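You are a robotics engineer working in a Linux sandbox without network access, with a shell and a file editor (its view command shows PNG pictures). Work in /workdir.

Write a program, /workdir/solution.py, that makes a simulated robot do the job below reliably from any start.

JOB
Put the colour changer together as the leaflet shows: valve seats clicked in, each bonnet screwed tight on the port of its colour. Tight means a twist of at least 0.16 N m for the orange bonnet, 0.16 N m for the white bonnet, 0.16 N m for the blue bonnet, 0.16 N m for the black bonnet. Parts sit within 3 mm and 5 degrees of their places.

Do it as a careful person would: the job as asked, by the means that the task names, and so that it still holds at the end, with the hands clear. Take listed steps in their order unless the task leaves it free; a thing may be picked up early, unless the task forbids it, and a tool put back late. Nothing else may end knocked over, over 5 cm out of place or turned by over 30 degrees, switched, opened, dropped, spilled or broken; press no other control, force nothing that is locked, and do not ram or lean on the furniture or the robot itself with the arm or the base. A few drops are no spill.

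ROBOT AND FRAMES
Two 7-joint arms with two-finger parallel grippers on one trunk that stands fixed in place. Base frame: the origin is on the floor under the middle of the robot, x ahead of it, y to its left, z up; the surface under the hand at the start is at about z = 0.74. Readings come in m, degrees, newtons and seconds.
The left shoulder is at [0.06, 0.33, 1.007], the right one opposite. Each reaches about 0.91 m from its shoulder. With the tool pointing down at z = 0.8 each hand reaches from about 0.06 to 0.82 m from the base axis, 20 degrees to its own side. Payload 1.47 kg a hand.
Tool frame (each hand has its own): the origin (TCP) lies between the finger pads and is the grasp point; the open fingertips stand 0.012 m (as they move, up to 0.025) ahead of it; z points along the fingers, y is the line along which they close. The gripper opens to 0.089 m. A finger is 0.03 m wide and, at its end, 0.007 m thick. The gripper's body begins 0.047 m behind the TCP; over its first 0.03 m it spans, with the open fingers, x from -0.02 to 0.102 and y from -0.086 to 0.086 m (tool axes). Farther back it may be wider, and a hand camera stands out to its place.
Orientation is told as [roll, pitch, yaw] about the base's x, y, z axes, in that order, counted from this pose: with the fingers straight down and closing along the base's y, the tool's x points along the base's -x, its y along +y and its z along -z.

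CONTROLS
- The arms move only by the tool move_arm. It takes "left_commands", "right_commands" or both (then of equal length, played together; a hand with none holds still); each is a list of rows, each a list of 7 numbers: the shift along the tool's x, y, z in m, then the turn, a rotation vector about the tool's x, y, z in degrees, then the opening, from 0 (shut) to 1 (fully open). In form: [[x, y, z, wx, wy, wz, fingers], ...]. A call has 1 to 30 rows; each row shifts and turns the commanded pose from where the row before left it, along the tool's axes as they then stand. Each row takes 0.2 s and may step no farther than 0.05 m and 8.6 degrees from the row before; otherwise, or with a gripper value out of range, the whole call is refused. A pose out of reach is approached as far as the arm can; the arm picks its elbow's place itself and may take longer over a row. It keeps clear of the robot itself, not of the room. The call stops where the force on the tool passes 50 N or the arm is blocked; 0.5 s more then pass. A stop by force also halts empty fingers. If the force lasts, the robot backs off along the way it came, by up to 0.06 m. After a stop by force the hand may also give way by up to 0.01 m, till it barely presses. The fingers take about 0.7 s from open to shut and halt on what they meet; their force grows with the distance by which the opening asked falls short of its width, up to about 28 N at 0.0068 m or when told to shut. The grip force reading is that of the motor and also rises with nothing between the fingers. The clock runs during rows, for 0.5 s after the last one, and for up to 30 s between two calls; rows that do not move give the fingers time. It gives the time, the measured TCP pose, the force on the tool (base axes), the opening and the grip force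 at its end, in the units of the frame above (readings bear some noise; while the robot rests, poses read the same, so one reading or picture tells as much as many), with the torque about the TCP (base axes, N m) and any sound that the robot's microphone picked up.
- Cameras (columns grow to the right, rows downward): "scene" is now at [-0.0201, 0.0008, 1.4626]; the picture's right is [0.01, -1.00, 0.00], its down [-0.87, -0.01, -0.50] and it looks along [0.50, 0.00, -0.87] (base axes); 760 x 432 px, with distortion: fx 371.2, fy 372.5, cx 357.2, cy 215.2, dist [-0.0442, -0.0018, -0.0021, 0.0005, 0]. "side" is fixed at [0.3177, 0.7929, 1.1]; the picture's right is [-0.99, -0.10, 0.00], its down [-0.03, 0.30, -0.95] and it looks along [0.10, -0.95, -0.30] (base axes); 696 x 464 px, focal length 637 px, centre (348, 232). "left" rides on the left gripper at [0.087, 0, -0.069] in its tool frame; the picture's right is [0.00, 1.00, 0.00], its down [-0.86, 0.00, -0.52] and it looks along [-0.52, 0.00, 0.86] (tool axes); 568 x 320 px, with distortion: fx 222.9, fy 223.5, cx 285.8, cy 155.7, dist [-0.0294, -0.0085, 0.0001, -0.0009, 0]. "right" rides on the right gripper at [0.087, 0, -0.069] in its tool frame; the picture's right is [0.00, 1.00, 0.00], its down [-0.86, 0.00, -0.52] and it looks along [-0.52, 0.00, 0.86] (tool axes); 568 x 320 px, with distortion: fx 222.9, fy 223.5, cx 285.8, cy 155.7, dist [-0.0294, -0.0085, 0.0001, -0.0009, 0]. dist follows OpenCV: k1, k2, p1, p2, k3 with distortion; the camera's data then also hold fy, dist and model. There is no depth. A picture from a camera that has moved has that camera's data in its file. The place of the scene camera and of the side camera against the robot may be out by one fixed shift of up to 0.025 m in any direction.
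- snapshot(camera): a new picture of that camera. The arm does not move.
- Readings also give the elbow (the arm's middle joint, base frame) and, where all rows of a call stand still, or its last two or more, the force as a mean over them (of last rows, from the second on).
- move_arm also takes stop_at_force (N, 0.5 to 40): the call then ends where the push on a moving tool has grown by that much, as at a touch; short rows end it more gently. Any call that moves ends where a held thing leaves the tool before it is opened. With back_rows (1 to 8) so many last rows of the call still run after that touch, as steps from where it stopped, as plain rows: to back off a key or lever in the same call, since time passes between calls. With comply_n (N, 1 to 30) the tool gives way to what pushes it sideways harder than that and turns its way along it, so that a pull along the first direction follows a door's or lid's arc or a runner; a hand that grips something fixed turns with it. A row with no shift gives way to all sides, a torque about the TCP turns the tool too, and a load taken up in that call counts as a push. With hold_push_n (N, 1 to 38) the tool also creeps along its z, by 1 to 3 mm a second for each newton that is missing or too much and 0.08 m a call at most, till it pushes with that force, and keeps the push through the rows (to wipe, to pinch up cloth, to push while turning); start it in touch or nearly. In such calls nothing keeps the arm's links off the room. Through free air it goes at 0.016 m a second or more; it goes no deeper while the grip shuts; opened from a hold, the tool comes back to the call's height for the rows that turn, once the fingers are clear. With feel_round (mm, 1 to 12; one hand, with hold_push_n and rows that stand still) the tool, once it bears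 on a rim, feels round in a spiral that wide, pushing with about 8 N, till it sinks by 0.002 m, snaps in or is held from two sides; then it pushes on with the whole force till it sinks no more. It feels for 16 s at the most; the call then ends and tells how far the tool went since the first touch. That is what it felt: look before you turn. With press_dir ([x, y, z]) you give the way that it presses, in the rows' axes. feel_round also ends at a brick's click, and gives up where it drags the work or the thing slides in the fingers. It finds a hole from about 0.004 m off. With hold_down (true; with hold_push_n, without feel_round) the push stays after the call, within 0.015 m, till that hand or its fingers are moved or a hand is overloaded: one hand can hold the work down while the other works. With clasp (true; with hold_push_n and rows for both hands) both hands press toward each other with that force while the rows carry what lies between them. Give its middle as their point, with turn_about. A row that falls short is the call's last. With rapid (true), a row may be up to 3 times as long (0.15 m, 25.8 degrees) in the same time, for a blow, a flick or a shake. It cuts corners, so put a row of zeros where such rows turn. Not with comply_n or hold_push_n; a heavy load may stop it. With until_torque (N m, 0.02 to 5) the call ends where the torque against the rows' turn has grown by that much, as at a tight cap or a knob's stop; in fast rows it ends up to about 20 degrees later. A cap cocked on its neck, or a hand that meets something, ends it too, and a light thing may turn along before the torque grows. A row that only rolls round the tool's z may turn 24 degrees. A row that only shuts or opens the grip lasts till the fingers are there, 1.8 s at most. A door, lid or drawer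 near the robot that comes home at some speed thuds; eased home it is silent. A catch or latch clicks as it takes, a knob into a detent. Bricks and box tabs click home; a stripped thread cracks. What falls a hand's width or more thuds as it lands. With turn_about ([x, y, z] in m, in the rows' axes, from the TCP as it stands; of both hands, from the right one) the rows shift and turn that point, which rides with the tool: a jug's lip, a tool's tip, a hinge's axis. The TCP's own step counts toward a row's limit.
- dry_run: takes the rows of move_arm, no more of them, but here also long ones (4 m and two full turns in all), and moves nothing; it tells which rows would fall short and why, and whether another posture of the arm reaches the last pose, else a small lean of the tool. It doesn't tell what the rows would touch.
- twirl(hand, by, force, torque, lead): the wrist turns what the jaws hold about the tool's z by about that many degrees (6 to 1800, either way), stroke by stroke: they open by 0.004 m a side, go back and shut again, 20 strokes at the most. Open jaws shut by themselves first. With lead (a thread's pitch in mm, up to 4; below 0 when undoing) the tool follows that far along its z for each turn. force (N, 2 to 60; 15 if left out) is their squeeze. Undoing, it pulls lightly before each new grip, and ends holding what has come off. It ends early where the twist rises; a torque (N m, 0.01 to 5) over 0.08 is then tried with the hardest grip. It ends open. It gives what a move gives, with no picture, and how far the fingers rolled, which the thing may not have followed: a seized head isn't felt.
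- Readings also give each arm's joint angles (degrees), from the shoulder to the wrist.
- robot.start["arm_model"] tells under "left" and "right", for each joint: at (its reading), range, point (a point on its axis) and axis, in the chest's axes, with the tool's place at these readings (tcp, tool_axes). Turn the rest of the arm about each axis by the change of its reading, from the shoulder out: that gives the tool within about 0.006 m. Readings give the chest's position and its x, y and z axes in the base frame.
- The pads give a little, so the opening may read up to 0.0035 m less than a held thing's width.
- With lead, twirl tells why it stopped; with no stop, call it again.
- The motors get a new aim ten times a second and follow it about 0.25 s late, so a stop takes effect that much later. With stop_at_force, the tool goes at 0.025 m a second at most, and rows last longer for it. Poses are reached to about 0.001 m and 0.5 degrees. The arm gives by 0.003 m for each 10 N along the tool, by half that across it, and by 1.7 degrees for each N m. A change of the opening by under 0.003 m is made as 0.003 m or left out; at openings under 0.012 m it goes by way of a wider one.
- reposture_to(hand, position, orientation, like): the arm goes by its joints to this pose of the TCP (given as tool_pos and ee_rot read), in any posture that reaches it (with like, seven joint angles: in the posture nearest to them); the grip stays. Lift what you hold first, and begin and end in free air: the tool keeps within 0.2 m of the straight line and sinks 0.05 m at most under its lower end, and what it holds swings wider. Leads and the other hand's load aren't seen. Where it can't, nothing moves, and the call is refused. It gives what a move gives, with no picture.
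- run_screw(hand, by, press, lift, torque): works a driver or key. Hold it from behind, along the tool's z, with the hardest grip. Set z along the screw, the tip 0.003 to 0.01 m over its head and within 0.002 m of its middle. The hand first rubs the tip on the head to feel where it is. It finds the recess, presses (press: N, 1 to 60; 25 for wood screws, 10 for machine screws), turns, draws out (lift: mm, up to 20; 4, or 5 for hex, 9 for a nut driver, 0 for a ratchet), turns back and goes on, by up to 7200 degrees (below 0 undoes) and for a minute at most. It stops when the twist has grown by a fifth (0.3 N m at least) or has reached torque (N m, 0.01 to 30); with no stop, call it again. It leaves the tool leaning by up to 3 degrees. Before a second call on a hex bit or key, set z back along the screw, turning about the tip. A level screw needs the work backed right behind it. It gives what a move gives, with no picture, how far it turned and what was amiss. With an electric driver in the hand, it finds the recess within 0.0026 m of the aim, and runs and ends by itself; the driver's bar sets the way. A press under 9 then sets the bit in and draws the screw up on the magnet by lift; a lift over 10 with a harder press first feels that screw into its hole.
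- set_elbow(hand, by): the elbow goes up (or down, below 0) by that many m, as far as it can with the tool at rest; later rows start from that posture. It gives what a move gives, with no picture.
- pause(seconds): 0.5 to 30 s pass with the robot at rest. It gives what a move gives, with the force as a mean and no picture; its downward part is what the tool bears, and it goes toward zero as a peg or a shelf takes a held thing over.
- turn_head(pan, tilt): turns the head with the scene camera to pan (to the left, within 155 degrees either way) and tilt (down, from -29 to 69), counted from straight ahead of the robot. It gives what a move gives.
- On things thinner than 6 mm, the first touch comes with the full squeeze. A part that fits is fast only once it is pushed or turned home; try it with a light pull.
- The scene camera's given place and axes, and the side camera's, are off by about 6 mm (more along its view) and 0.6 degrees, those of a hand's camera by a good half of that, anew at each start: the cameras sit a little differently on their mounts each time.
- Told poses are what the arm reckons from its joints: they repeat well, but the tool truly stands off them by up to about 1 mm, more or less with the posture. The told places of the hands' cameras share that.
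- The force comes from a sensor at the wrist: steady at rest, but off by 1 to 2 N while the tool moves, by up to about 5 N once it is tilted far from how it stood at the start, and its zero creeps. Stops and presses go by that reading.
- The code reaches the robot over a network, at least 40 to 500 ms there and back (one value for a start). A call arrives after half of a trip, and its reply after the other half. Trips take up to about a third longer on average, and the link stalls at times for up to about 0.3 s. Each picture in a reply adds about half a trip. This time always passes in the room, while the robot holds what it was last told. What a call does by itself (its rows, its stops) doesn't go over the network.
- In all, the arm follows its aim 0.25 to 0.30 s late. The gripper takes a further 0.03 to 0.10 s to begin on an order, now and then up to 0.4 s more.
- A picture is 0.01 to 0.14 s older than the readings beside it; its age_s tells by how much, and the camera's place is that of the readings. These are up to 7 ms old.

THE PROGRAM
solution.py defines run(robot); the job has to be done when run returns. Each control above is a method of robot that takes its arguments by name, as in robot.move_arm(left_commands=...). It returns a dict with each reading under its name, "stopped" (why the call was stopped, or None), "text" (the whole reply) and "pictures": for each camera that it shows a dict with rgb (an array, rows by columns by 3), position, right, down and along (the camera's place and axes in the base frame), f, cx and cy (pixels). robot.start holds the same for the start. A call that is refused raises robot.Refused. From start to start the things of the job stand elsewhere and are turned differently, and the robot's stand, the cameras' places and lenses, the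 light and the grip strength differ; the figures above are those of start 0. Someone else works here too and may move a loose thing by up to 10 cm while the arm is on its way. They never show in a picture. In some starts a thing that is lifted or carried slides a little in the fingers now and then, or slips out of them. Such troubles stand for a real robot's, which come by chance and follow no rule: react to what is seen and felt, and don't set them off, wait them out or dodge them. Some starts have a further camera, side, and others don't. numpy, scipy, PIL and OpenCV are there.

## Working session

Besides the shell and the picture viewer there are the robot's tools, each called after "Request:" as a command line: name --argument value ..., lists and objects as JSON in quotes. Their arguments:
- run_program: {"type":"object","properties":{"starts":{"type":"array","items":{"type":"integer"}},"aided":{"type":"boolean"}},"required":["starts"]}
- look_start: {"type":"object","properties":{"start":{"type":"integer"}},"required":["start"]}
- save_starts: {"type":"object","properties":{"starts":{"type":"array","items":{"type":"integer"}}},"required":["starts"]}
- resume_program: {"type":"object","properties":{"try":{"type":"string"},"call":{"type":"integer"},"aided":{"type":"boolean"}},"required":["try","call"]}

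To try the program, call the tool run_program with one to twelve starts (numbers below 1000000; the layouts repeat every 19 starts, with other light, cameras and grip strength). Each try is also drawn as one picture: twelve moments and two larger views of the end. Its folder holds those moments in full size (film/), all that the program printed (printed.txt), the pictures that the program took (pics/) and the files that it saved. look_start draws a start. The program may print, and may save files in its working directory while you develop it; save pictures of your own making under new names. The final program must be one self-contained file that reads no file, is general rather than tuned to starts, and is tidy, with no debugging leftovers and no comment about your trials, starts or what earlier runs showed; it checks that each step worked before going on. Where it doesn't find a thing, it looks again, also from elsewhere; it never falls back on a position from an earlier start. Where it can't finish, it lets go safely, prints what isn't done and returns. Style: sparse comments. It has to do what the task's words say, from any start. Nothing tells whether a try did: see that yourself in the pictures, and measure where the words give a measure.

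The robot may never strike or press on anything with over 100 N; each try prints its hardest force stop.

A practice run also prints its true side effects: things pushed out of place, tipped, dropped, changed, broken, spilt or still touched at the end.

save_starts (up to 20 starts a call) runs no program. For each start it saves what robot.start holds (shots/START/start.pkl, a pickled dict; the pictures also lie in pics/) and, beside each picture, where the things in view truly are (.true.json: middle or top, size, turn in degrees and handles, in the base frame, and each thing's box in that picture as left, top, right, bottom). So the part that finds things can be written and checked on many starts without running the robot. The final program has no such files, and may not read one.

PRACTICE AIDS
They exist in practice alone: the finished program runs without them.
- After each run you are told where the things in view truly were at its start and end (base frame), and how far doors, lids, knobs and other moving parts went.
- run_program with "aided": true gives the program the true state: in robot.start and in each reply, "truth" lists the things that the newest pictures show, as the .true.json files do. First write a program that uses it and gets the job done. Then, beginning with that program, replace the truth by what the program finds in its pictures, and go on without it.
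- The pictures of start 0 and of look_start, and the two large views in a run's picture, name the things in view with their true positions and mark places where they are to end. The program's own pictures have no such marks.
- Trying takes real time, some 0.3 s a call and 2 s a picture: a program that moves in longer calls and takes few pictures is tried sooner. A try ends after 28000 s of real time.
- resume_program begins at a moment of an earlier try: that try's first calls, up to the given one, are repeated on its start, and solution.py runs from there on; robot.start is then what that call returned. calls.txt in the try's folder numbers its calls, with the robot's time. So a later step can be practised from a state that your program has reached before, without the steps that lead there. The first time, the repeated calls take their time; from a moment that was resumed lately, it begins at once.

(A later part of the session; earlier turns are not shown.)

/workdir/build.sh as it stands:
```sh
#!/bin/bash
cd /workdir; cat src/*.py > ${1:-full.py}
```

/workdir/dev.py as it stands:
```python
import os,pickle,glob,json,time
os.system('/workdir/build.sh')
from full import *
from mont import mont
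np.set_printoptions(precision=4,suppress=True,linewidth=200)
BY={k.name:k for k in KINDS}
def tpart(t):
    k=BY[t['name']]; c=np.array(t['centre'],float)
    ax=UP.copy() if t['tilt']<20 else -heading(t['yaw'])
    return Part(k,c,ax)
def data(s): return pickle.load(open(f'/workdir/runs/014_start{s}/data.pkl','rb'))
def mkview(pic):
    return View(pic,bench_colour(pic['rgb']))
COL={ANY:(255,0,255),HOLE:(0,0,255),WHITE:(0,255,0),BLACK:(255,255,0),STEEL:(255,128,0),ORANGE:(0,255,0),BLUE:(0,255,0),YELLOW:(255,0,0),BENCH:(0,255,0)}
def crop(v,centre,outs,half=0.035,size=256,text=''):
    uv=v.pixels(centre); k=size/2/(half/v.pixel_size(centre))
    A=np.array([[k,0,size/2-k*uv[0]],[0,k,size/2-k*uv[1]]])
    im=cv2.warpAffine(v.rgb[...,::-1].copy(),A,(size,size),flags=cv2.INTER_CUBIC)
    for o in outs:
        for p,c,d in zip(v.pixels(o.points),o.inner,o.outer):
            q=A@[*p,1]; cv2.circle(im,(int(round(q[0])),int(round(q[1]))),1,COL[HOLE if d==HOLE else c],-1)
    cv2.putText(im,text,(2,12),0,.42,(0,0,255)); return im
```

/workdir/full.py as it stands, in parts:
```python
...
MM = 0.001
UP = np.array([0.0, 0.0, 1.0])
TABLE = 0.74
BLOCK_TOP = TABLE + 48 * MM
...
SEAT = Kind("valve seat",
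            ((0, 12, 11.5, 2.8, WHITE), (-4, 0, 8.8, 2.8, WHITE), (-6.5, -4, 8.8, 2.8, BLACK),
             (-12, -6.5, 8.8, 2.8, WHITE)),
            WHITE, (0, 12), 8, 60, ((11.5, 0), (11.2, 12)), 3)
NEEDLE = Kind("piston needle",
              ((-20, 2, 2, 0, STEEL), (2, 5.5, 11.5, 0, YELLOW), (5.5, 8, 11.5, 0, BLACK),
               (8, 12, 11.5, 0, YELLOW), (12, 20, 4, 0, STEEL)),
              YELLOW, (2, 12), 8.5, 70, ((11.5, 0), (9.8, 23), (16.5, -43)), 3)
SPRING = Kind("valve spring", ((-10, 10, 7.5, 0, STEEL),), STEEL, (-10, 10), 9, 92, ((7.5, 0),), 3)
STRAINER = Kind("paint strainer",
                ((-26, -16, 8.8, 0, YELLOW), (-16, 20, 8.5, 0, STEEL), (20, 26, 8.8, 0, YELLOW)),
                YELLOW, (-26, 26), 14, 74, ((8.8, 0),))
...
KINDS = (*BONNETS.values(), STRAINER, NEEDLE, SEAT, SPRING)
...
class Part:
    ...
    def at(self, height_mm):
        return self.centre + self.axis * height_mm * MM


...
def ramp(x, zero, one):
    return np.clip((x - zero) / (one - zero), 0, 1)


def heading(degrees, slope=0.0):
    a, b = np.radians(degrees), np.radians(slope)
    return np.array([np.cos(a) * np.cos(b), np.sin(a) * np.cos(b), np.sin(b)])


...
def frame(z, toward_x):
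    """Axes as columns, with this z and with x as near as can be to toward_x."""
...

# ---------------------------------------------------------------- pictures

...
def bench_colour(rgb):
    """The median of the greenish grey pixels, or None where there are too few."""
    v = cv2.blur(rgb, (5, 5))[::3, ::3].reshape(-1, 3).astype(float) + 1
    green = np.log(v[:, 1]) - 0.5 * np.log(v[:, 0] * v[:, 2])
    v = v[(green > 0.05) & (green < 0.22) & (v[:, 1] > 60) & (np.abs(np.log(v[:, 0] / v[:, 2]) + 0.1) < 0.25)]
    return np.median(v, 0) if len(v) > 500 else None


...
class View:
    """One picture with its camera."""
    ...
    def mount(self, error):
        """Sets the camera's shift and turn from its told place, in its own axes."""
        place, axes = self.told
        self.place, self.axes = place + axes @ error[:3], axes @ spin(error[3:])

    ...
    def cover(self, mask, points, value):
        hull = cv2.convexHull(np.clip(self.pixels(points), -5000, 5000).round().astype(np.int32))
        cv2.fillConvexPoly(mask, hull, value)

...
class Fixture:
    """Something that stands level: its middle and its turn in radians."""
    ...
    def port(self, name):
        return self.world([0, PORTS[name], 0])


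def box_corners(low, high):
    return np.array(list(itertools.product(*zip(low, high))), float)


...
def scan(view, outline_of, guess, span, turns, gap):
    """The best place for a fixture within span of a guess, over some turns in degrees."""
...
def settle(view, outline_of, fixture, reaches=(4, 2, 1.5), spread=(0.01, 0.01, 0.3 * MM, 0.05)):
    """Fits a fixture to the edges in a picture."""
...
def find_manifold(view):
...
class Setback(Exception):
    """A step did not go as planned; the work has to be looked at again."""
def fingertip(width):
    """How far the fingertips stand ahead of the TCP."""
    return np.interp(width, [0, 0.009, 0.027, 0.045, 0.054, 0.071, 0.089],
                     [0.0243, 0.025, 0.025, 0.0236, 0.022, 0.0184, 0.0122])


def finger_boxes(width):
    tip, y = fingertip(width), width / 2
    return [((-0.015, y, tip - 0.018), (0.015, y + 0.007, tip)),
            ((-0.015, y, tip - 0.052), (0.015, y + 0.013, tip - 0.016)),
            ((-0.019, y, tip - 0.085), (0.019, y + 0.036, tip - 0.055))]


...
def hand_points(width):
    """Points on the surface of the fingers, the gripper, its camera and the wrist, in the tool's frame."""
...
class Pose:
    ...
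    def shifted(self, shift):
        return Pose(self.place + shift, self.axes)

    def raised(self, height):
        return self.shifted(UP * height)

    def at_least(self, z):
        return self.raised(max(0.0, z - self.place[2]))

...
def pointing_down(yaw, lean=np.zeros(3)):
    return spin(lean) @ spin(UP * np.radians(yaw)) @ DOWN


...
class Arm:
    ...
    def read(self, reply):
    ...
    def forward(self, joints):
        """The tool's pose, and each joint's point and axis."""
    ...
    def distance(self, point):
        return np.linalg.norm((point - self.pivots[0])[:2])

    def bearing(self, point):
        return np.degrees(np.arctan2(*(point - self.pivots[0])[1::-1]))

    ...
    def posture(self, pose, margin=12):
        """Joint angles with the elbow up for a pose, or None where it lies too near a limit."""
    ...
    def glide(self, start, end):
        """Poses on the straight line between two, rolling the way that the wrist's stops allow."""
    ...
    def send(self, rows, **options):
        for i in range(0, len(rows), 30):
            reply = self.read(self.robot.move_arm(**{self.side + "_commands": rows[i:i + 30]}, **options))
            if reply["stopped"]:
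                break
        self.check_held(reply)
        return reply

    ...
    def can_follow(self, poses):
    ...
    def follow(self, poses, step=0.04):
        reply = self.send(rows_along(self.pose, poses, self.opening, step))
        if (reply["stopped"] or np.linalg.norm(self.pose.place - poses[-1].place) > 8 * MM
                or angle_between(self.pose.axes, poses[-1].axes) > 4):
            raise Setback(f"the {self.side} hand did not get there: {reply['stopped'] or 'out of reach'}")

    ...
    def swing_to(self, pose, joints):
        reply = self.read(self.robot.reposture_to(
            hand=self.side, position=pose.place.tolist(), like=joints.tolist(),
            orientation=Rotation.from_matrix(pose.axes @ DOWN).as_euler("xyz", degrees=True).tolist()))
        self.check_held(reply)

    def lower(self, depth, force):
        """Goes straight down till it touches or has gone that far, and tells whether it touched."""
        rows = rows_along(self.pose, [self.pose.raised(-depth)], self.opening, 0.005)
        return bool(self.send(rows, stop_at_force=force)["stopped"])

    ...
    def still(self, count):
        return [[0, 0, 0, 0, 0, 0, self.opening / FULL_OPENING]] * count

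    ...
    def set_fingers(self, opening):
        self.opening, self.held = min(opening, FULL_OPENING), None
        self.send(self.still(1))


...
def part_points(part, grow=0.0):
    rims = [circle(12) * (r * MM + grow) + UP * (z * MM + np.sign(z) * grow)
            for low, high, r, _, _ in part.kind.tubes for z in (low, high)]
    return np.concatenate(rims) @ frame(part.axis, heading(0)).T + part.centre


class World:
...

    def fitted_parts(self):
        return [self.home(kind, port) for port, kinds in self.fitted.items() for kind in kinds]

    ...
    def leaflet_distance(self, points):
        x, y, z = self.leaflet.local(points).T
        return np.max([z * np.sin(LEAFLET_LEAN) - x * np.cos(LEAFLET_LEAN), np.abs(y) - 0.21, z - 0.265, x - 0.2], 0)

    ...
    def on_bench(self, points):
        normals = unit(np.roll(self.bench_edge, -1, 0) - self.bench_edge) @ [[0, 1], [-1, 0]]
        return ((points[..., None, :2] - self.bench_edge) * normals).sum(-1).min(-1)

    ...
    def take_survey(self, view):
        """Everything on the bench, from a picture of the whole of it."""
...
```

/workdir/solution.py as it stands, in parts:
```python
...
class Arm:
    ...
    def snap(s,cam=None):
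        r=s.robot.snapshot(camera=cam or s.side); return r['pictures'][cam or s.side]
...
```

View /workdir/v/a.png

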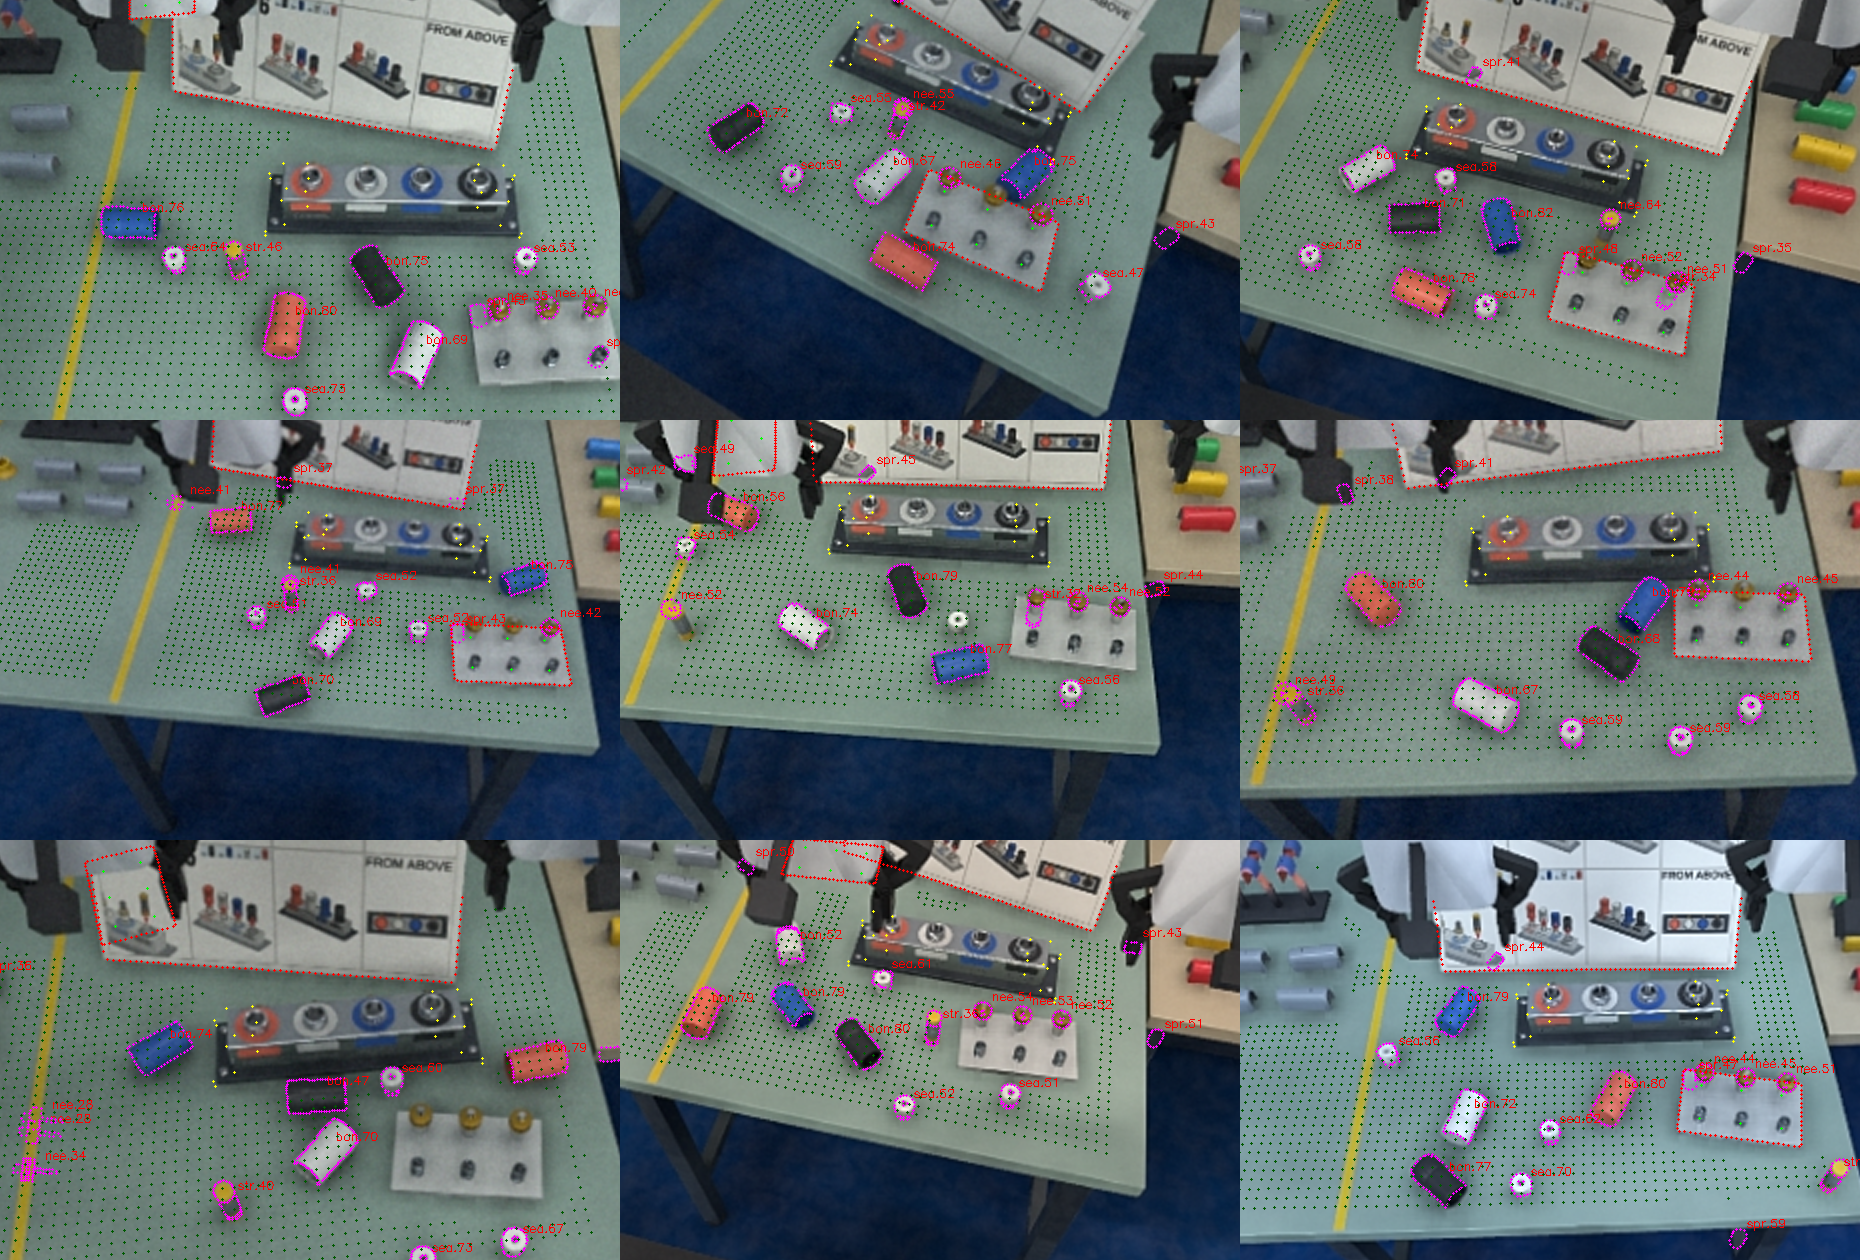

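```bash
cd /workdir
cat > src/60_plan.py <<'E'


# ---------------------------------------------------------------- grips and plans

@dataclass(eq=False)
class Grip:
    """Where a held part sits in the tool's frame."""
    kind: Kind
    centre: np.ndarray
    axis: np.ndarray
    width: float
    slant: float        # degrees between the part's axis and the way back along the fingers
    cost: float = 0.0

    @property
    def lengthwise(self):
        return abs(self.axis[1]) > 0.9

    def part(self, pose):
        return Part(self.kind, pose.world(self.centre), pose.axes @ self.axis)

    def pose(self, part, closing):
        """The tool's pose on a part, with the fingers closing as nearly as can be along a way."""
        if self.lengthwise:
            axes = frame(part.axis, UP) @ frame(self.axis, -UP).T
        else:
            axes = frame(part.axis, closing) @ frame(self.axis, heading(90)).T
        return Pose(part.centre - axes @ self.centre, axes)

    def poses(self, part):
        """All poses on a part in which the fingers point downward or level."""
        if part.kind is SPRING and part.axis[2] < -0.5:
            part = Part(SPRING, part.centre, -part.axis)
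        if abs(part.axis[2]) > 0.9:
            ways = [] if self.lengthwise else [heading(a) for a in range(0, 360, 15)]
        else:
            ways = [np.cross(UP, part.axis) * s for s in ((1,) if self.lengthwise else (1, -1))]
        parts = [part] + [Part(SPRING, part.centre, -part.axis)] * (part.kind is SPRING and len(ways) == 2)
        poses = [self.pose(p, way) for p in parts for way in ways]
        return [pose for pose in poses if pose.axes[2, 2] < -0.25 + 0.3 * (part.tilt < 10)]


@functools.lru_cache(maxsize=None)
def grips(kind):
    width, (low, high) = 2 * kind.radius, kind.hold
    tip, radius = fingertip(width), kind.radius / MM
    found = [Grip(kind, np.array([0, 0, tip + (high - kind.bite) * MM]), -UP, width, 0)]
    for slant in (20, 35, 45, -45, 55, -55, -70, 70, 80, 90, -90, 110, -110, 135, -135, 160, -160):
        axis = heading(0, slant - 90)
        side = heading(0, slant) * np.sign(slant)
        corners = np.array([[x, 0, tip / MM] for x in (-15, 15)])
        for beyond, lowest in itertools.product({radius - 2.5, min(radius - 2.5, 6), min(radius - 2.5, 10)},
                                                np.arange(high - 8, -kind.half / MM - 14, -4)):
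            centre = side * ((corners @ side).max() - beyond) + axis * ((corners @ axis).min() - lowest)
            line = centre + np.outer(np.arange(low + 0.25, high, 0.5), axis)
            contact = 0.5 * ((np.abs(line[:, 0]) < 14) & (line[:, 2] < tip / MM - 1.5)
                             & (line[:, 2] > tip / MM - 32)).sum()
            if contact >= 6.5:
                found.append(Grip(kind, centre * MM, axis, width, slant,
                                  0.3 + 0.1 * (min(18, high - low) - min(contact, 18)) + 0.05 * (radius - beyond)))
    length = 2 * kind.half
    for side, shift in itertools.product((1, -1), (0, 0.009, -0.009)):
        found.append(Grip(kind, np.array([shift, 0, fingertip(length) - min(kind.radius - 2.5 * MM, 7 * MM)]),
                          heading(90) * side, length, 90, 2 + 50 * abs(shift)))
    return found


@dataclass
class Move:
    """A part's way from where it rests to a port or to another place on the bench."""
    arm: Arm
    grip: Grip
    opening: float
    take: Pose
    put: Pose = None
    into_port: bool = False
    cost: float = 0.0


MOUTHS = {SEAT: 60, NEEDLE: 72, SPRING: 90, STRAINER: 60}
LEAST_DEPTH = {SEAT: 4, NEEDLE: 12, SPRING: 6, STRAINER: 10}


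def mouth(kind):
    """The height at which a part's lower end meets what it goes into or over."""
    return TABLE + MOUTHS.get(kind, 60) * MM


class Planner:
    def __init__(self, world, arms):
        self.world, self.arms = world, arms

    def room(self, pose, opening, skip=None, lifts=(0, 0.012, 0.03, 0.06)):
        """The hand's least distance from things on its way down to a pose; below 0 where it can't go."""
        points = pose.world(hand_points(round(opening, 3)))
        over = points[:, 2] - TABLE - np.where(np.linalg.norm(points - pose.place, axis=1) > 0.045, 6 * MM, 1.5 * MM)
        if over.min() < 0:
            return over.min()
        return self.world.room(np.concatenate([points + UP * lift for lift in lifts]), skip).min() - 1 * MM

    def strain(self, arm, pose, lift=0.07):
        """How awkward a pose is for an arm; None where it can't take it and rise from it."""
        if arm.distance(pose.place - 0.25 * pose.axes[:, 2]) > 0.74:
            return None
        low, high = arm.posture(pose), arm.posture(pose.raised(lift), 6)
        if low is None or high is None:
            return None
        near_limit = np.minimum(low - arm.limits[:, 0], arm.limits[:, 1] - low)
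        return float(ramp(near_limit, 35, 10).sum() + 2 * ramp(low[3], 65, 30) + ramp(np.abs(low[5]), 30, 5))

    def takes(self, part, slants):
        """The clear ways to take a part, the roomiest first."""
        found = []
        for grip in grips(part.kind):
            for pose in grip.poses(part) if slants(grip) else ():
                for gap in (5.5 * MM, 3 * MM):
                    room = self.room(pose, grip.width + 2 * gap, part)
                    if room > 0:
                        cost = grip.cost + 2 * ramp(room, 12 * MM, 0) + 1.5 * (gap < 4 * MM)
                        found.append((cost, grip, grip.width + 2 * gap, pose))
                    if room > 3 * MM or room < -4 * MM:
                        break
        return sorted(found, key=lambda f: f[0])

    def port_poses(self, grip, port, skip):
        """The clear poses that bring a held part home or well into its port, with their costs."""
        kind, found = grip.kind, []
        home = self.world.home(kind, port)
        spare = mouth(kind) - home.at(-kind.half / MM)[2] - LEAST_DEPTH.get(kind, 12) * MM
        for pose in grip.poses(home):
            for short in np.unique(np.linspace(0, max(spare, 0), 3)):
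                room = self.room(pose.raised(short), grip.width + 6 * MM, skip, (0, 0.02, 0.05))
                if room > 0:
                    found.append((ramp(room, 8 * MM, 0) + 150 * short, pose.raised(short)))
                    break
        return found

    def spots(self, part, port, arms, count=7):
        """Free places on the bench that these arms reach, the handiest first."""
        cells = self.world.bare_cells
        room = self.world.room(cells + UP * 0.006, part)
        cost = (3 * np.linalg.norm(cells - part.centre, axis=1) + 2 * ramp(room, 0.07, 0.025)
                + 2 * np.linalg.norm(cells - self.world.manifold.port(port), axis=1)
                + 2 * ramp(self.world.on_bench(cells), 0.11, 0.04)
                + 2 * ramp(self.world.leaflet_distance(cells), 0.15, 0.05))
        usable = room > part.kind.radius + 0.008
        for arm in arms:
            reach = np.linalg.norm((cells - arm.pivots[0])[:, :2], axis=1)
            usable &= (reach > 0.27) & (reach < 0.66)
            cost += 2 * ramp(reach, 0.58, 0.68)
        chosen = []
        for cell in cells[usable][np.argsort(cost[usable])]:
            if all(np.linalg.norm(cell - other) > 0.05 for other in chosen):
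                chosen.append(cell)
                if len(chosen) == count:
                    break
        return chosen

    def fitters(self, kind, port):
        """The arms that can work on a port from above."""
        home = self.world.home(kind, port)
        return [arm for arm in self.arms if any(
            self.strain(arm, pose, 0.05) is not None for pose in grips(kind)[0].poses(home)[::6])]

    def best_move(self, takes, puts_for, arms, into_port, tries=40):
        """Pairs a way to take a part with a way to put it; puts_for gives (cost, pose) for a grip."""
        best, puts_for = None, functools.lru_cache(maxsize=None)(puts_for)
        strains = {}
        for cost, grip, opening, take in takes:
            if best and (cost > best.cost or tries <= 0):
                break
            for arm in arms if puts_for(grip) else ():
                strain = self.strain(arm, take)
                if strain is None:
                    continue
                tries -= 1
                first = (cost + strain + 0.4 * (arm.mount_error is None) + 0.8 * (arm.pose.place[2] > 1.0)
                         + 0.002 * abs(arm.roll(take) - arm.roll(arm.pose)))
                puts = [(extra + 0.005 * abs(arm.roll(put) - arm.roll(take)), put) for extra, put in puts_for(grip)]
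                for extra, put in sorted(puts, key=lambda p: p[0]):
                    if best and first + extra > best.cost:
                        break
                    if (arm, id(put)) not in strains:
                        strains[arm, id(put)] = self.strain(arm, put, 0.05)
                    if strains[arm, id(put)] is not None:
                        total = first + extra + strains[arm, id(put)]
                        if not best or total < best.cost:
                            best = Move(arm, grip, opening, take, put, into_port, total)
        return best

    def into_port(self, part, port):
        def allowed(grip):
            if part.kind in MOUTHS:
                return not grip.lengthwise and -50 < grip.slant <= 90 and (grip.slant == 0) == (part.tilt < 25)
            return grip.slant == 0
        return self.best_move(self.takes(part, allowed), lambda g: self.port_poses(g, port, part), self.arms, True)

    def bench_poses(self, grip, rest, skip, drop):
        """The clear poses that set a held part down as rest, from up to drop above it."""
        found = []
        if self.world.room(part_points(rest), skip).min() > 8 * MM:
            for pose in grip.poses(rest):
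                lowest = pose.world(hand_points(round(grip.width, 3)))[:, 2].min()
                over = max(0.0, TABLE + 7 * MM - lowest) * (drop > 0)
                room = self.room(pose.raised(over), grip.width + 8 * MM, skip, (0, 0.03)) if over <= drop else -1
                if room > 3 * MM:
                    found.append((2 * ramp(room, 20 * MM, 0) + 100 * over, pose.raised(over)))
        return found

    def stand_up(self, part, port):
        if part.kind is NEEDLE or part.tilt > 125:
            return None
        takes = self.takes(part, lambda g: not g.lengthwise and (
            g.slant == 0 if part.tilt < 25 else 30 < abs(g.slant) <= 70))
        for spot in self.spots(part, port, self.fitters(part.kind, port)[:1] if takes else ()) if takes else ():
            rest = Part(part.kind, spot + UP * part.kind.half, UP)
            if np.linalg.norm(rest.centre - part.centre) > 0.04 or part.tilt > 25:
                move = self.best_move(takes, lambda g: self.bench_poses(g, rest, part, 0), self.arms, False, 12)
                if move:
                    return move
        return None

    def lay_down(self, part, port):
        """Lays a part where the next move can be made from."""
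        takes = self.takes(part, lambda g: abs(g.slant) >= 45)[:60]
        loose = self.world.loose
        height, slope = part.kind.lying[0]
        for spot in self.spots(part, port, self.fitters(part.kind, port)[:1], 4) if takes else ():
            for direction in (180, 135, 225, 90, 270, 0):
                rest = Part(part.kind, spot + UP * height * MM, heading(direction, slope))
                move = self.best_move(takes, lambda g: self.bench_poses(g, rest, part, 0.025), self.arms, False, 12)
                if move:
                    self.world.loose = [p for p in loose if p is not part] + [rest]
                    onward = self.into_port(rest, port) or self.stand_up(rest, port)
                    self.world.loose = loose
                    if onward:
                        return move
        return None

    def plan(self, part, port):
        return self.into_port(part, port) or self.stand_up(part, port) or self.lay_down(part, port)
E
cat > src/70_job.py <<'E'


# ---------------------------------------------------------------- moving about and looking

class Workplace:
    def __init__(self, robot):
        self.robot = robot
        self.arms = [Arm(robot, side) for side in ("left", "right")]
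        self.world = World()
        self.planner = Planner(self.world, self.arms)
        self.bench_colours = {}

    def picture(self, camera):
        picture = self.robot.snapshot(camera=camera)["pictures"][camera]
        colour = bench_colour(picture["rgb"])
        if colour is not None:
            self.bench_colours[camera] = colour
        if camera not in self.bench_colours:
            raise Setback(f"the {camera} camera does not see the bench")
        return View(picture, self.bench_colours[camera])

    def hand_picture(self, arm):
        view = self.picture(arm.side)
        if arm.mount_error is not None:
            view.mount(arm.mount_error)
        for (low, high), side in itertools.product(finger_boxes(arm.width), (1, -1)):
            corners = box_corners(np.subtract(low, [MM, 0.5 * MM, MM]), np.add(high, MM))
            view.cover(view.clear, arm.pose.world(corners * [1, side, 1]), 0)
        return view

    def clearance(self, arm, poses):
        points = hand_points(round(arm.opening if arm.held is None else arm.width, 3))
        if arm.held:
            points = np.concatenate([points, part_points(Part(arm.held.kind, arm.held.centre, arm.held.axis))])
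        points = np.concatenate([pose.world(points) for pose in poses])
        room = points[:, 2].min() - TABLE
        return min(room, self.world.room(points).min()) if self.world.leaflet else room - 0.15

    def route(self, arm, goal, via):
        """Up, across and down, as low as is clear."""
        margin = 0.014 if arm.held else 0.025
        for detour in (0, 0.08, 0.16):
            stops = [*via, goal]
            if detour:
                middle = arm.glide(arm.pose, stops[0])
                stops.insert(0, middle[len(middle) // 2].shifted(np.array([-detour, 0, 0])))
            poses, start = [], arm.pose
            for stop in stops:
                for z in np.arange(start.place[2] if stop is not goal or via else min(start.place[2], goal.place[2]),
                                   1.12, 0.012):
                    leg = [start.at_least(z)] + arm.glide(start.at_least(z), stop.at_least(z))
                    if self.clearance(arm, leg) > margin:
                        poses, start = poses + leg, leg[-1]
                        break
                else:
                    break
            else:
                return poses + [goal]
        raise Setback(f"no clear way for the {arm.side} hand")

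    def travel(self, arm, goal, via=()):
        other = self.arms[arm is self.arms[0]]
        self.park(other)
        self.go(arm, goal, via)

    def go(self, arm, goal, via=()):
        poses = self.route(arm, goal, via)
        if (arm.held or abs(arm.joints[2]) < 35) and arm.can_follow(poses):
            arm.follow(poses)
            return
        for z in np.arange(0.93, 1.1, 0.04):
            start, end = arm.posture(arm.pose.at_least(z), 0), arm.posture(goal.at_least(z), 0)
            if end is None:
                break
            start = arm.joints if start is None else start
            swing = [arm.forward(start + (end - start) * t)[0] for t in np.linspace(0, 1, 15)]
            if self.clearance(arm, swing) > 0.03:
                arm.lift(max(0.0, z - arm.pose.place[2]))
                try:
                    arm.swing_to(goal.at_least(z), end)
                except self.robot.Refused:
                    break
                arm.follow([goal])
                return
        if not arm.can_follow(poses):
            raise Setback(f"the {arm.side} arm can't get there")
        arm.follow(poses)

    def park(self, arm):
        place = arm.pivots[0] + [0.27, 0.2 * arm.outward, 0.03]
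        if np.linalg.norm(arm.pose.place - place) > 0.03:
            roll = np.clip(arm.roll(arm.pose), 60, 300)
            self.go(arm, Pose(place, pointing_down(arm.bearing(place) + roll)))

    def viewpoint(self, arm, target, roll, height, offset=np.zeros(3)):
        """A clear pose with the fingers down over a target, or None."""
        place = target + offset + UP * height
        out = (place - arm.pivots[0]) * [1, 1, 0]
        reach = np.linalg.norm(out)
        place = place + out * (np.clip(reach, 0.22, 0.66) / reach - 1)
        for lift in (0, 0.02, 0.04):
            pose = Pose(place + UP * lift, pointing_down(arm.bearing(place) + roll))
            if (np.linalg.norm((place - target - offset)[:2]) < 0.07 and self.clearance(arm, [pose]) > 0.026
                    and arm.posture(pose) is not None):
                return pose
        return None

    def look(self, arm, target, roll=None, height=0.1):
        roll = arm.roll(arm.pose) if roll is None else roll
        for other in sorted([np.clip(roll, 25, 335), *range(30, 331, 30)], key=lambda r: abs(r - roll)):
            pose = self.viewpoint(arm, target, other, height)
            if pose:
                self.travel(arm, pose)
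                return self.hand_picture(arm)
        raise Setback(f"the {arm.side} hand can't look there")

    def calibrate(self, arm):
        """Looks at the ports from all sides to learn how the hand's camera is mounted."""
        if arm.mount_error is not None:
            return
        world, views, sights = self.world, [], []
        target = min((world.manifold.world([0, y, 0]) for y in (-0.03, 0.03)), key=arm.distance)
        first_time = all(a.mount_error is None for a in self.arms)
        rolls = (30, 30, 100, 170, 240, 310)
        for i, roll in enumerate(rolls if arm.outward > 0 else 360 - np.array(rolls)):
            view = self.look(arm, target - heading(0) * 0.07 * (i == 0), roll, 0.11 + 0.07 * (i == 0))
            sight = scan(view, ring_outline, world.manifold, 0.04 if i == 0 else 0.015, (-2, 0, 2), 5.2)
            sight = settle(view, ring_outline, sight, (8, 4, 2), (0.01, 0.01, 0.004, 0.05))
            if sight.score > 0.25:
                views.append(view)
                sights.append(sight)
                if first_time and len(views) == 1:
                    shift = (sight.centre - world.manifold.centre) * [1, 1, 0]
                    world.shift(shift)
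                    target = target + shift
        if len(views) < 3:
            raise Setback(f"the {arm.side} camera does not make out the ports")
        arm.mount_error, manifold, misfit = calibrate(views, sights)
        arm.manifold = manifold
        if first_time:
            world.shift(manifold.centre - world.manifold.centre)
            world.manifold = manifold

    def survey(self):
        for arm in self.arms:
            self.park(arm)
        world = self.world
        for pan, tilt in ((0, 58), (15, 50), (-15, 50)):
            self.robot.turn_head(pan=pan, tilt=tilt)
            view = self.picture("scene")
            if world.manifold is None:
                seen = find_manifold(view)
            else:
                seen = scan(view, ring_outline, world.manifold, 0.05, (0,), 1.3)
            if seen is not None:
                seen = settle(view, ring_outline, seen, (2, 1.5), (0.02, 0.02, 0.01, 0.05))
                if world.manifold is None:
                    world.manifold = Fixture(seen.centre * [1, 1, 0] + UP * BLOCK_TOP, seen.yaw)
                view.place = view.place + world.manifold.centre - seen.centre
                world.take_survey(view)
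                return view
        raise Setback("the manifold is not to be seen")
E
python3 - <<'E'
s=open('/workdir/src/50_world.py').read()
s=s.replace('''    def fitted_parts(self):''','''    def shift(self, by):
        for thing in filter(None, [self.manifold, self.leaflet, self.stand, *self.loose]):
            thing.centre = thing.centre + by
        self.bench_edge, self.bare_cells = self.bench_edge + by[:2], self.bare_cells + by

    def fitted_parts(self):''')
open('/workdir/src/50_world.py','w').write(s)
E
cat > probe2.py <<'E'

import pickle,time
np.set_printoptions(precision=4,suppress=True,linewidth=200)
BY={k.name:k for k in KINDS}
def run(robot):
    J=Workplace(robot); D=[]; snap=robot.snapshot; last={}
    class R:
        def __getattr__(s,n): return getattr(robot,n)
        def snapshot(s,camera):
            r=snap(camera=camera); a=[x for x in J.arms if x.side==camera]
            D.append(dict(cam=camera,tag=last.get('tag'),pic=r['pictures'][camera],truth=r['truth'],**(dict(p=a[0].pose.place,R=a[0].pose.axes,w=a[0].width,err=a[0].mount_error) if a else {}))); last['truth']=r['truth']; return r
    J.robot=R()
    def truth():
        return [Part(BY[t['name']],np.array(t['centre']),UP.copy() if t['tilt']<20 else -heading(t['yaw'])) for t in last['truth'] if t['name'] in BY]
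    try:
        last['tag']='scene0'; J.survey(); W=J.world; T=truth()
        rng=np.random.default_rng(int(T[0].centre.sum()*1e4))
        arm=J.arms[int(W.manifold.centre[1]<0.03)]
        last['tag']='cal'; J.calibrate(arm); print(arm.side,arm.mount_error,W.manifold)
        W.loose=T
        for kind in (NEEDLE,SPRING,SEAT,STRAINER,NEEDLE,SPRING,SEAT):
            c=[p for p in T if p.kind is kind and arm.distance(p.centre)<.66 and p.tilt<5]
            if not c: continue
            p=c[0]; T.remove(p); W.loose=T+[p]
            tk=[t for t in J.planner.takes(p,lambda g:g.slant==0) if J.planner.strain(arm,t[3])is not None]
            if not tk: continue
            cost,grip,op,pose=min(tk,key=lambda t:t[0]+.003*abs(arm.roll(t[3])-arm.roll(arm.pose)))
            try:
                arm.set_fingers(op); last['tag']='pre'; J.look(arm,p.centre,arm.roll(pose))
                arm.follow([pose.raised(.02)]); arm.lower(.02,8); arm.set_fingers(0); print(kind.name,arm.width)
                if arm.width<grip.width-.005: arm.set_fingers(op); arm.lift(.08); continue
                arm.held=grip; W.loose=T; arm.lift(.04)
                spots=J.planner.spots(p,'white',[arm]); to=spots[rng.integers(len(spots))]
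                u=rng.uniform()
                if u<.2 and W.stand: to=W.stand.world([rng.uniform(-.03,.03),rng.uniform(-.06,.06),0])
                elif u<.45: to=W.manifold.world([rng.uniform(-.05,0),rng.uniform(-.08,.08),0])
                to=to*[1,1,0]+UP*(.91 if u<.45 else rng.uniform(.83,.9))
                g=Pose(to,pointing_down(arm.bearing(to)+arm.roll(arm.pose),rng.normal(0,.12,3)*[1,1,0])); J.travel(arm,g)
                last['tag']='held'; J.hand_picture(arm)
                arm.set_fingers(.06); arm.send(arm.still(6))
            except Setback as e: print(e); arm.set_fingers(.06); arm.lift(.08); to=arm.pose.place
            last['tag']='drop'; J.hand_picture(arm)
            old=[t for t in last['truth'] if t['name']==kind.name and all(np.linalg.norm(q.centre-t['centre'])>.003 for q in T)]
            if old:
                t=min(old,key=lambda t:np.linalg.norm(t['centre']-to)); print('  ->',t['centre'],t['tilt'],t['yaw'],(np.array(t['centre'])-to)[:2])
                T.append(Part(kind,np.array(t['centre']),-heading(t['yaw']))); W.loose=T
                for k in range(2):
                    try: last['tag']='close'; J.look(arm,np.array(t['centre']),(arm.roll(arm.pose)+140*k)%360,.085)
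                    except Setback as e: print(e)
        last['tag']='scene1'; J.survey()
    finally: pickle.dump(D,open('data.pkl','wb'))
E
./build.sh; cat full.py probe2.py > solution.py; python3 -c "import solution"
```

```text
(no output)
```

Request:
run_program --starts '[0]' --aided true

```text
start 0: the program ran to its end; ended at 201 s after 153 calls; force stops 0; side effects: none; picture: runs/016_start0/film.png
truly, at the start (base frame, m): piston needle middle [0.337, -0.147, 0.772], turned 93.0 degrees; valve spring middle [0.289, -0.15, 0.76], turned 93.0 degrees; piston needle middle [0.34, -0.197, 0.772], turned 93.0 degrees; valve spring middle [0.292, -0.2, 0.76], turned 93.0 degrees; piston needle middle [0.343, -0.247, 0.772], turned 93.0 degrees; valve spring middle [0.295, -0.25, 0.76], turned 93.0 degrees; paint strainer middle [0.397, 0.131, 0.766], turned -70.0 degrees; valve seat middle [0.404, 0.202, 0.752], turned -167.0 degrees; valve seat middle [0.242, 0.059, 0.752], turned 172.0 degrees; valve seat middle [0.409, -0.185, 0.752], turned 56.0 degrees; orange bonnet middle [0.324, 0.075, 0.757], turned -6.0 degrees; white bonnet middle [0.295, -0.062, 0.757], turned 157.0 degrees; blue bonnet middle [0.45, 0.259, 0.757], turned -91.0 degrees; black bonnet middle [0.385, -0.022, 0.757], turned 29.0 degrees; needle stand middle [0.316, -0.198, 0.757], turned -87.0 degrees; leaflet middle [0.711, 0.017, 0.873], turned -103.0 degrees
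truly, at the end (base frame, m): piston needle middle [0.361, -0.123, 0.751], turned 5.0 degrees; valve spring middle [0.352, -0.079, 0.747], turned -69.0 degrees; piston needle middle [0.34, -0.197, 0.772], turned 108.0 degrees; valve spring middle [0.292, -0.2, 0.76], turned 93.0 degrees; piston needle middle [0.343, -0.247, 0.772], turned 93.0 degrees; valve spring middle [0.295, -0.25, 0.76], turned 93.0 degrees; paint strainer middle [0.35, -0.042, 0.749], turned -42.0 degrees; valve seat middle [0.334, 0.178, 0.752], turned -180.0 degrees; valve seat middle [0.414, -0.199, 0.75], turned -129.0 degrees; valve seat middle [0.396, -0.215, 0.752], turned -13.0 degrees; orange bonnet middle [0.325, 0.078, 0.758], turned 84.0 degrees; white bonnet middle [0.293, -0.065, 0.758], turned -113.0 degrees; blue bonnet middle [0.45, 0.259, 0.757], turned -91.0 degrees; black bonnet middle [0.346, 0.028, 0.757], turned -55.0 degrees; primed cover middle [0.533, 0.51, 0.755], turned -88.0 degrees; sample box right front ear middle [0.523, -0.557, 0.741], turned to -0.0 degrees (shut 90.0, open 0.0)
truly, parts that move: sample box right front ear turns from 90 (shut) to 0 (open) degrees: -0 at the start, -0 to -0 on the way, -0 at the end
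right [ 0.0005  0.0002  0.0037 -0.0011  0.0006  0.0004] Fixture(centre=array([ 0.4876, -0.0394,  0.7881]), yaw=np.float64(0.0017792372837244258), score=0.0)
piston needle 0.0227
  -> [0.361, -0.123, 0.751] 92 5.0 [-0.096  -0.0961]
valve spring 0.0148
  -> [0.359, -0.093, 0.747] 90 113.0 [-0.0465 -0.0191]
valve seat 0.0216
  -> [0.334, 0.178, 0.752] 0 -180.0 [ 0.0005 -0.0001]
paint strainer 0.0176
  -> [0.35, -0.042, 0.749] 90 -42.0 [-0.0908  0.0388]
piston needle 0.0227
the right arm can't get there
  -> [0.34, -0.197, 0.772] 0 108.0 [-0.0005 -0.0003]
valve seat 0.0227
  -> [0.414, -0.199, 0.75] 79 -129.0 [ 0.0085 -0.1251]
```

```bash
cd /workdir; python3 - <<'E'
s=open('probe2.py').read()
s=s.replace("    J.robot=R()\n","""        def dry_run(s,**k):
            r=robot.dry_run(**k)
            if 'every row' not in r['text']: print('DRY',r['text'][:330],[(a.pose.place,round(a.roll(a.pose)),a.joints) for a in J.arms if a.side+'_commands' in k])
            return r
        def reposture_to(s,**k):
            try: return robot.reposture_to(**k)
            except robot.Refused as e: print('REF',e,k); raise
    J.robot=R()
    for a in J.arms: a.robot=J.robot
""")
open('probe2.py','w').write(s)
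E
cat full.py probe2.py > solution.py
```

```text
(no output)
```

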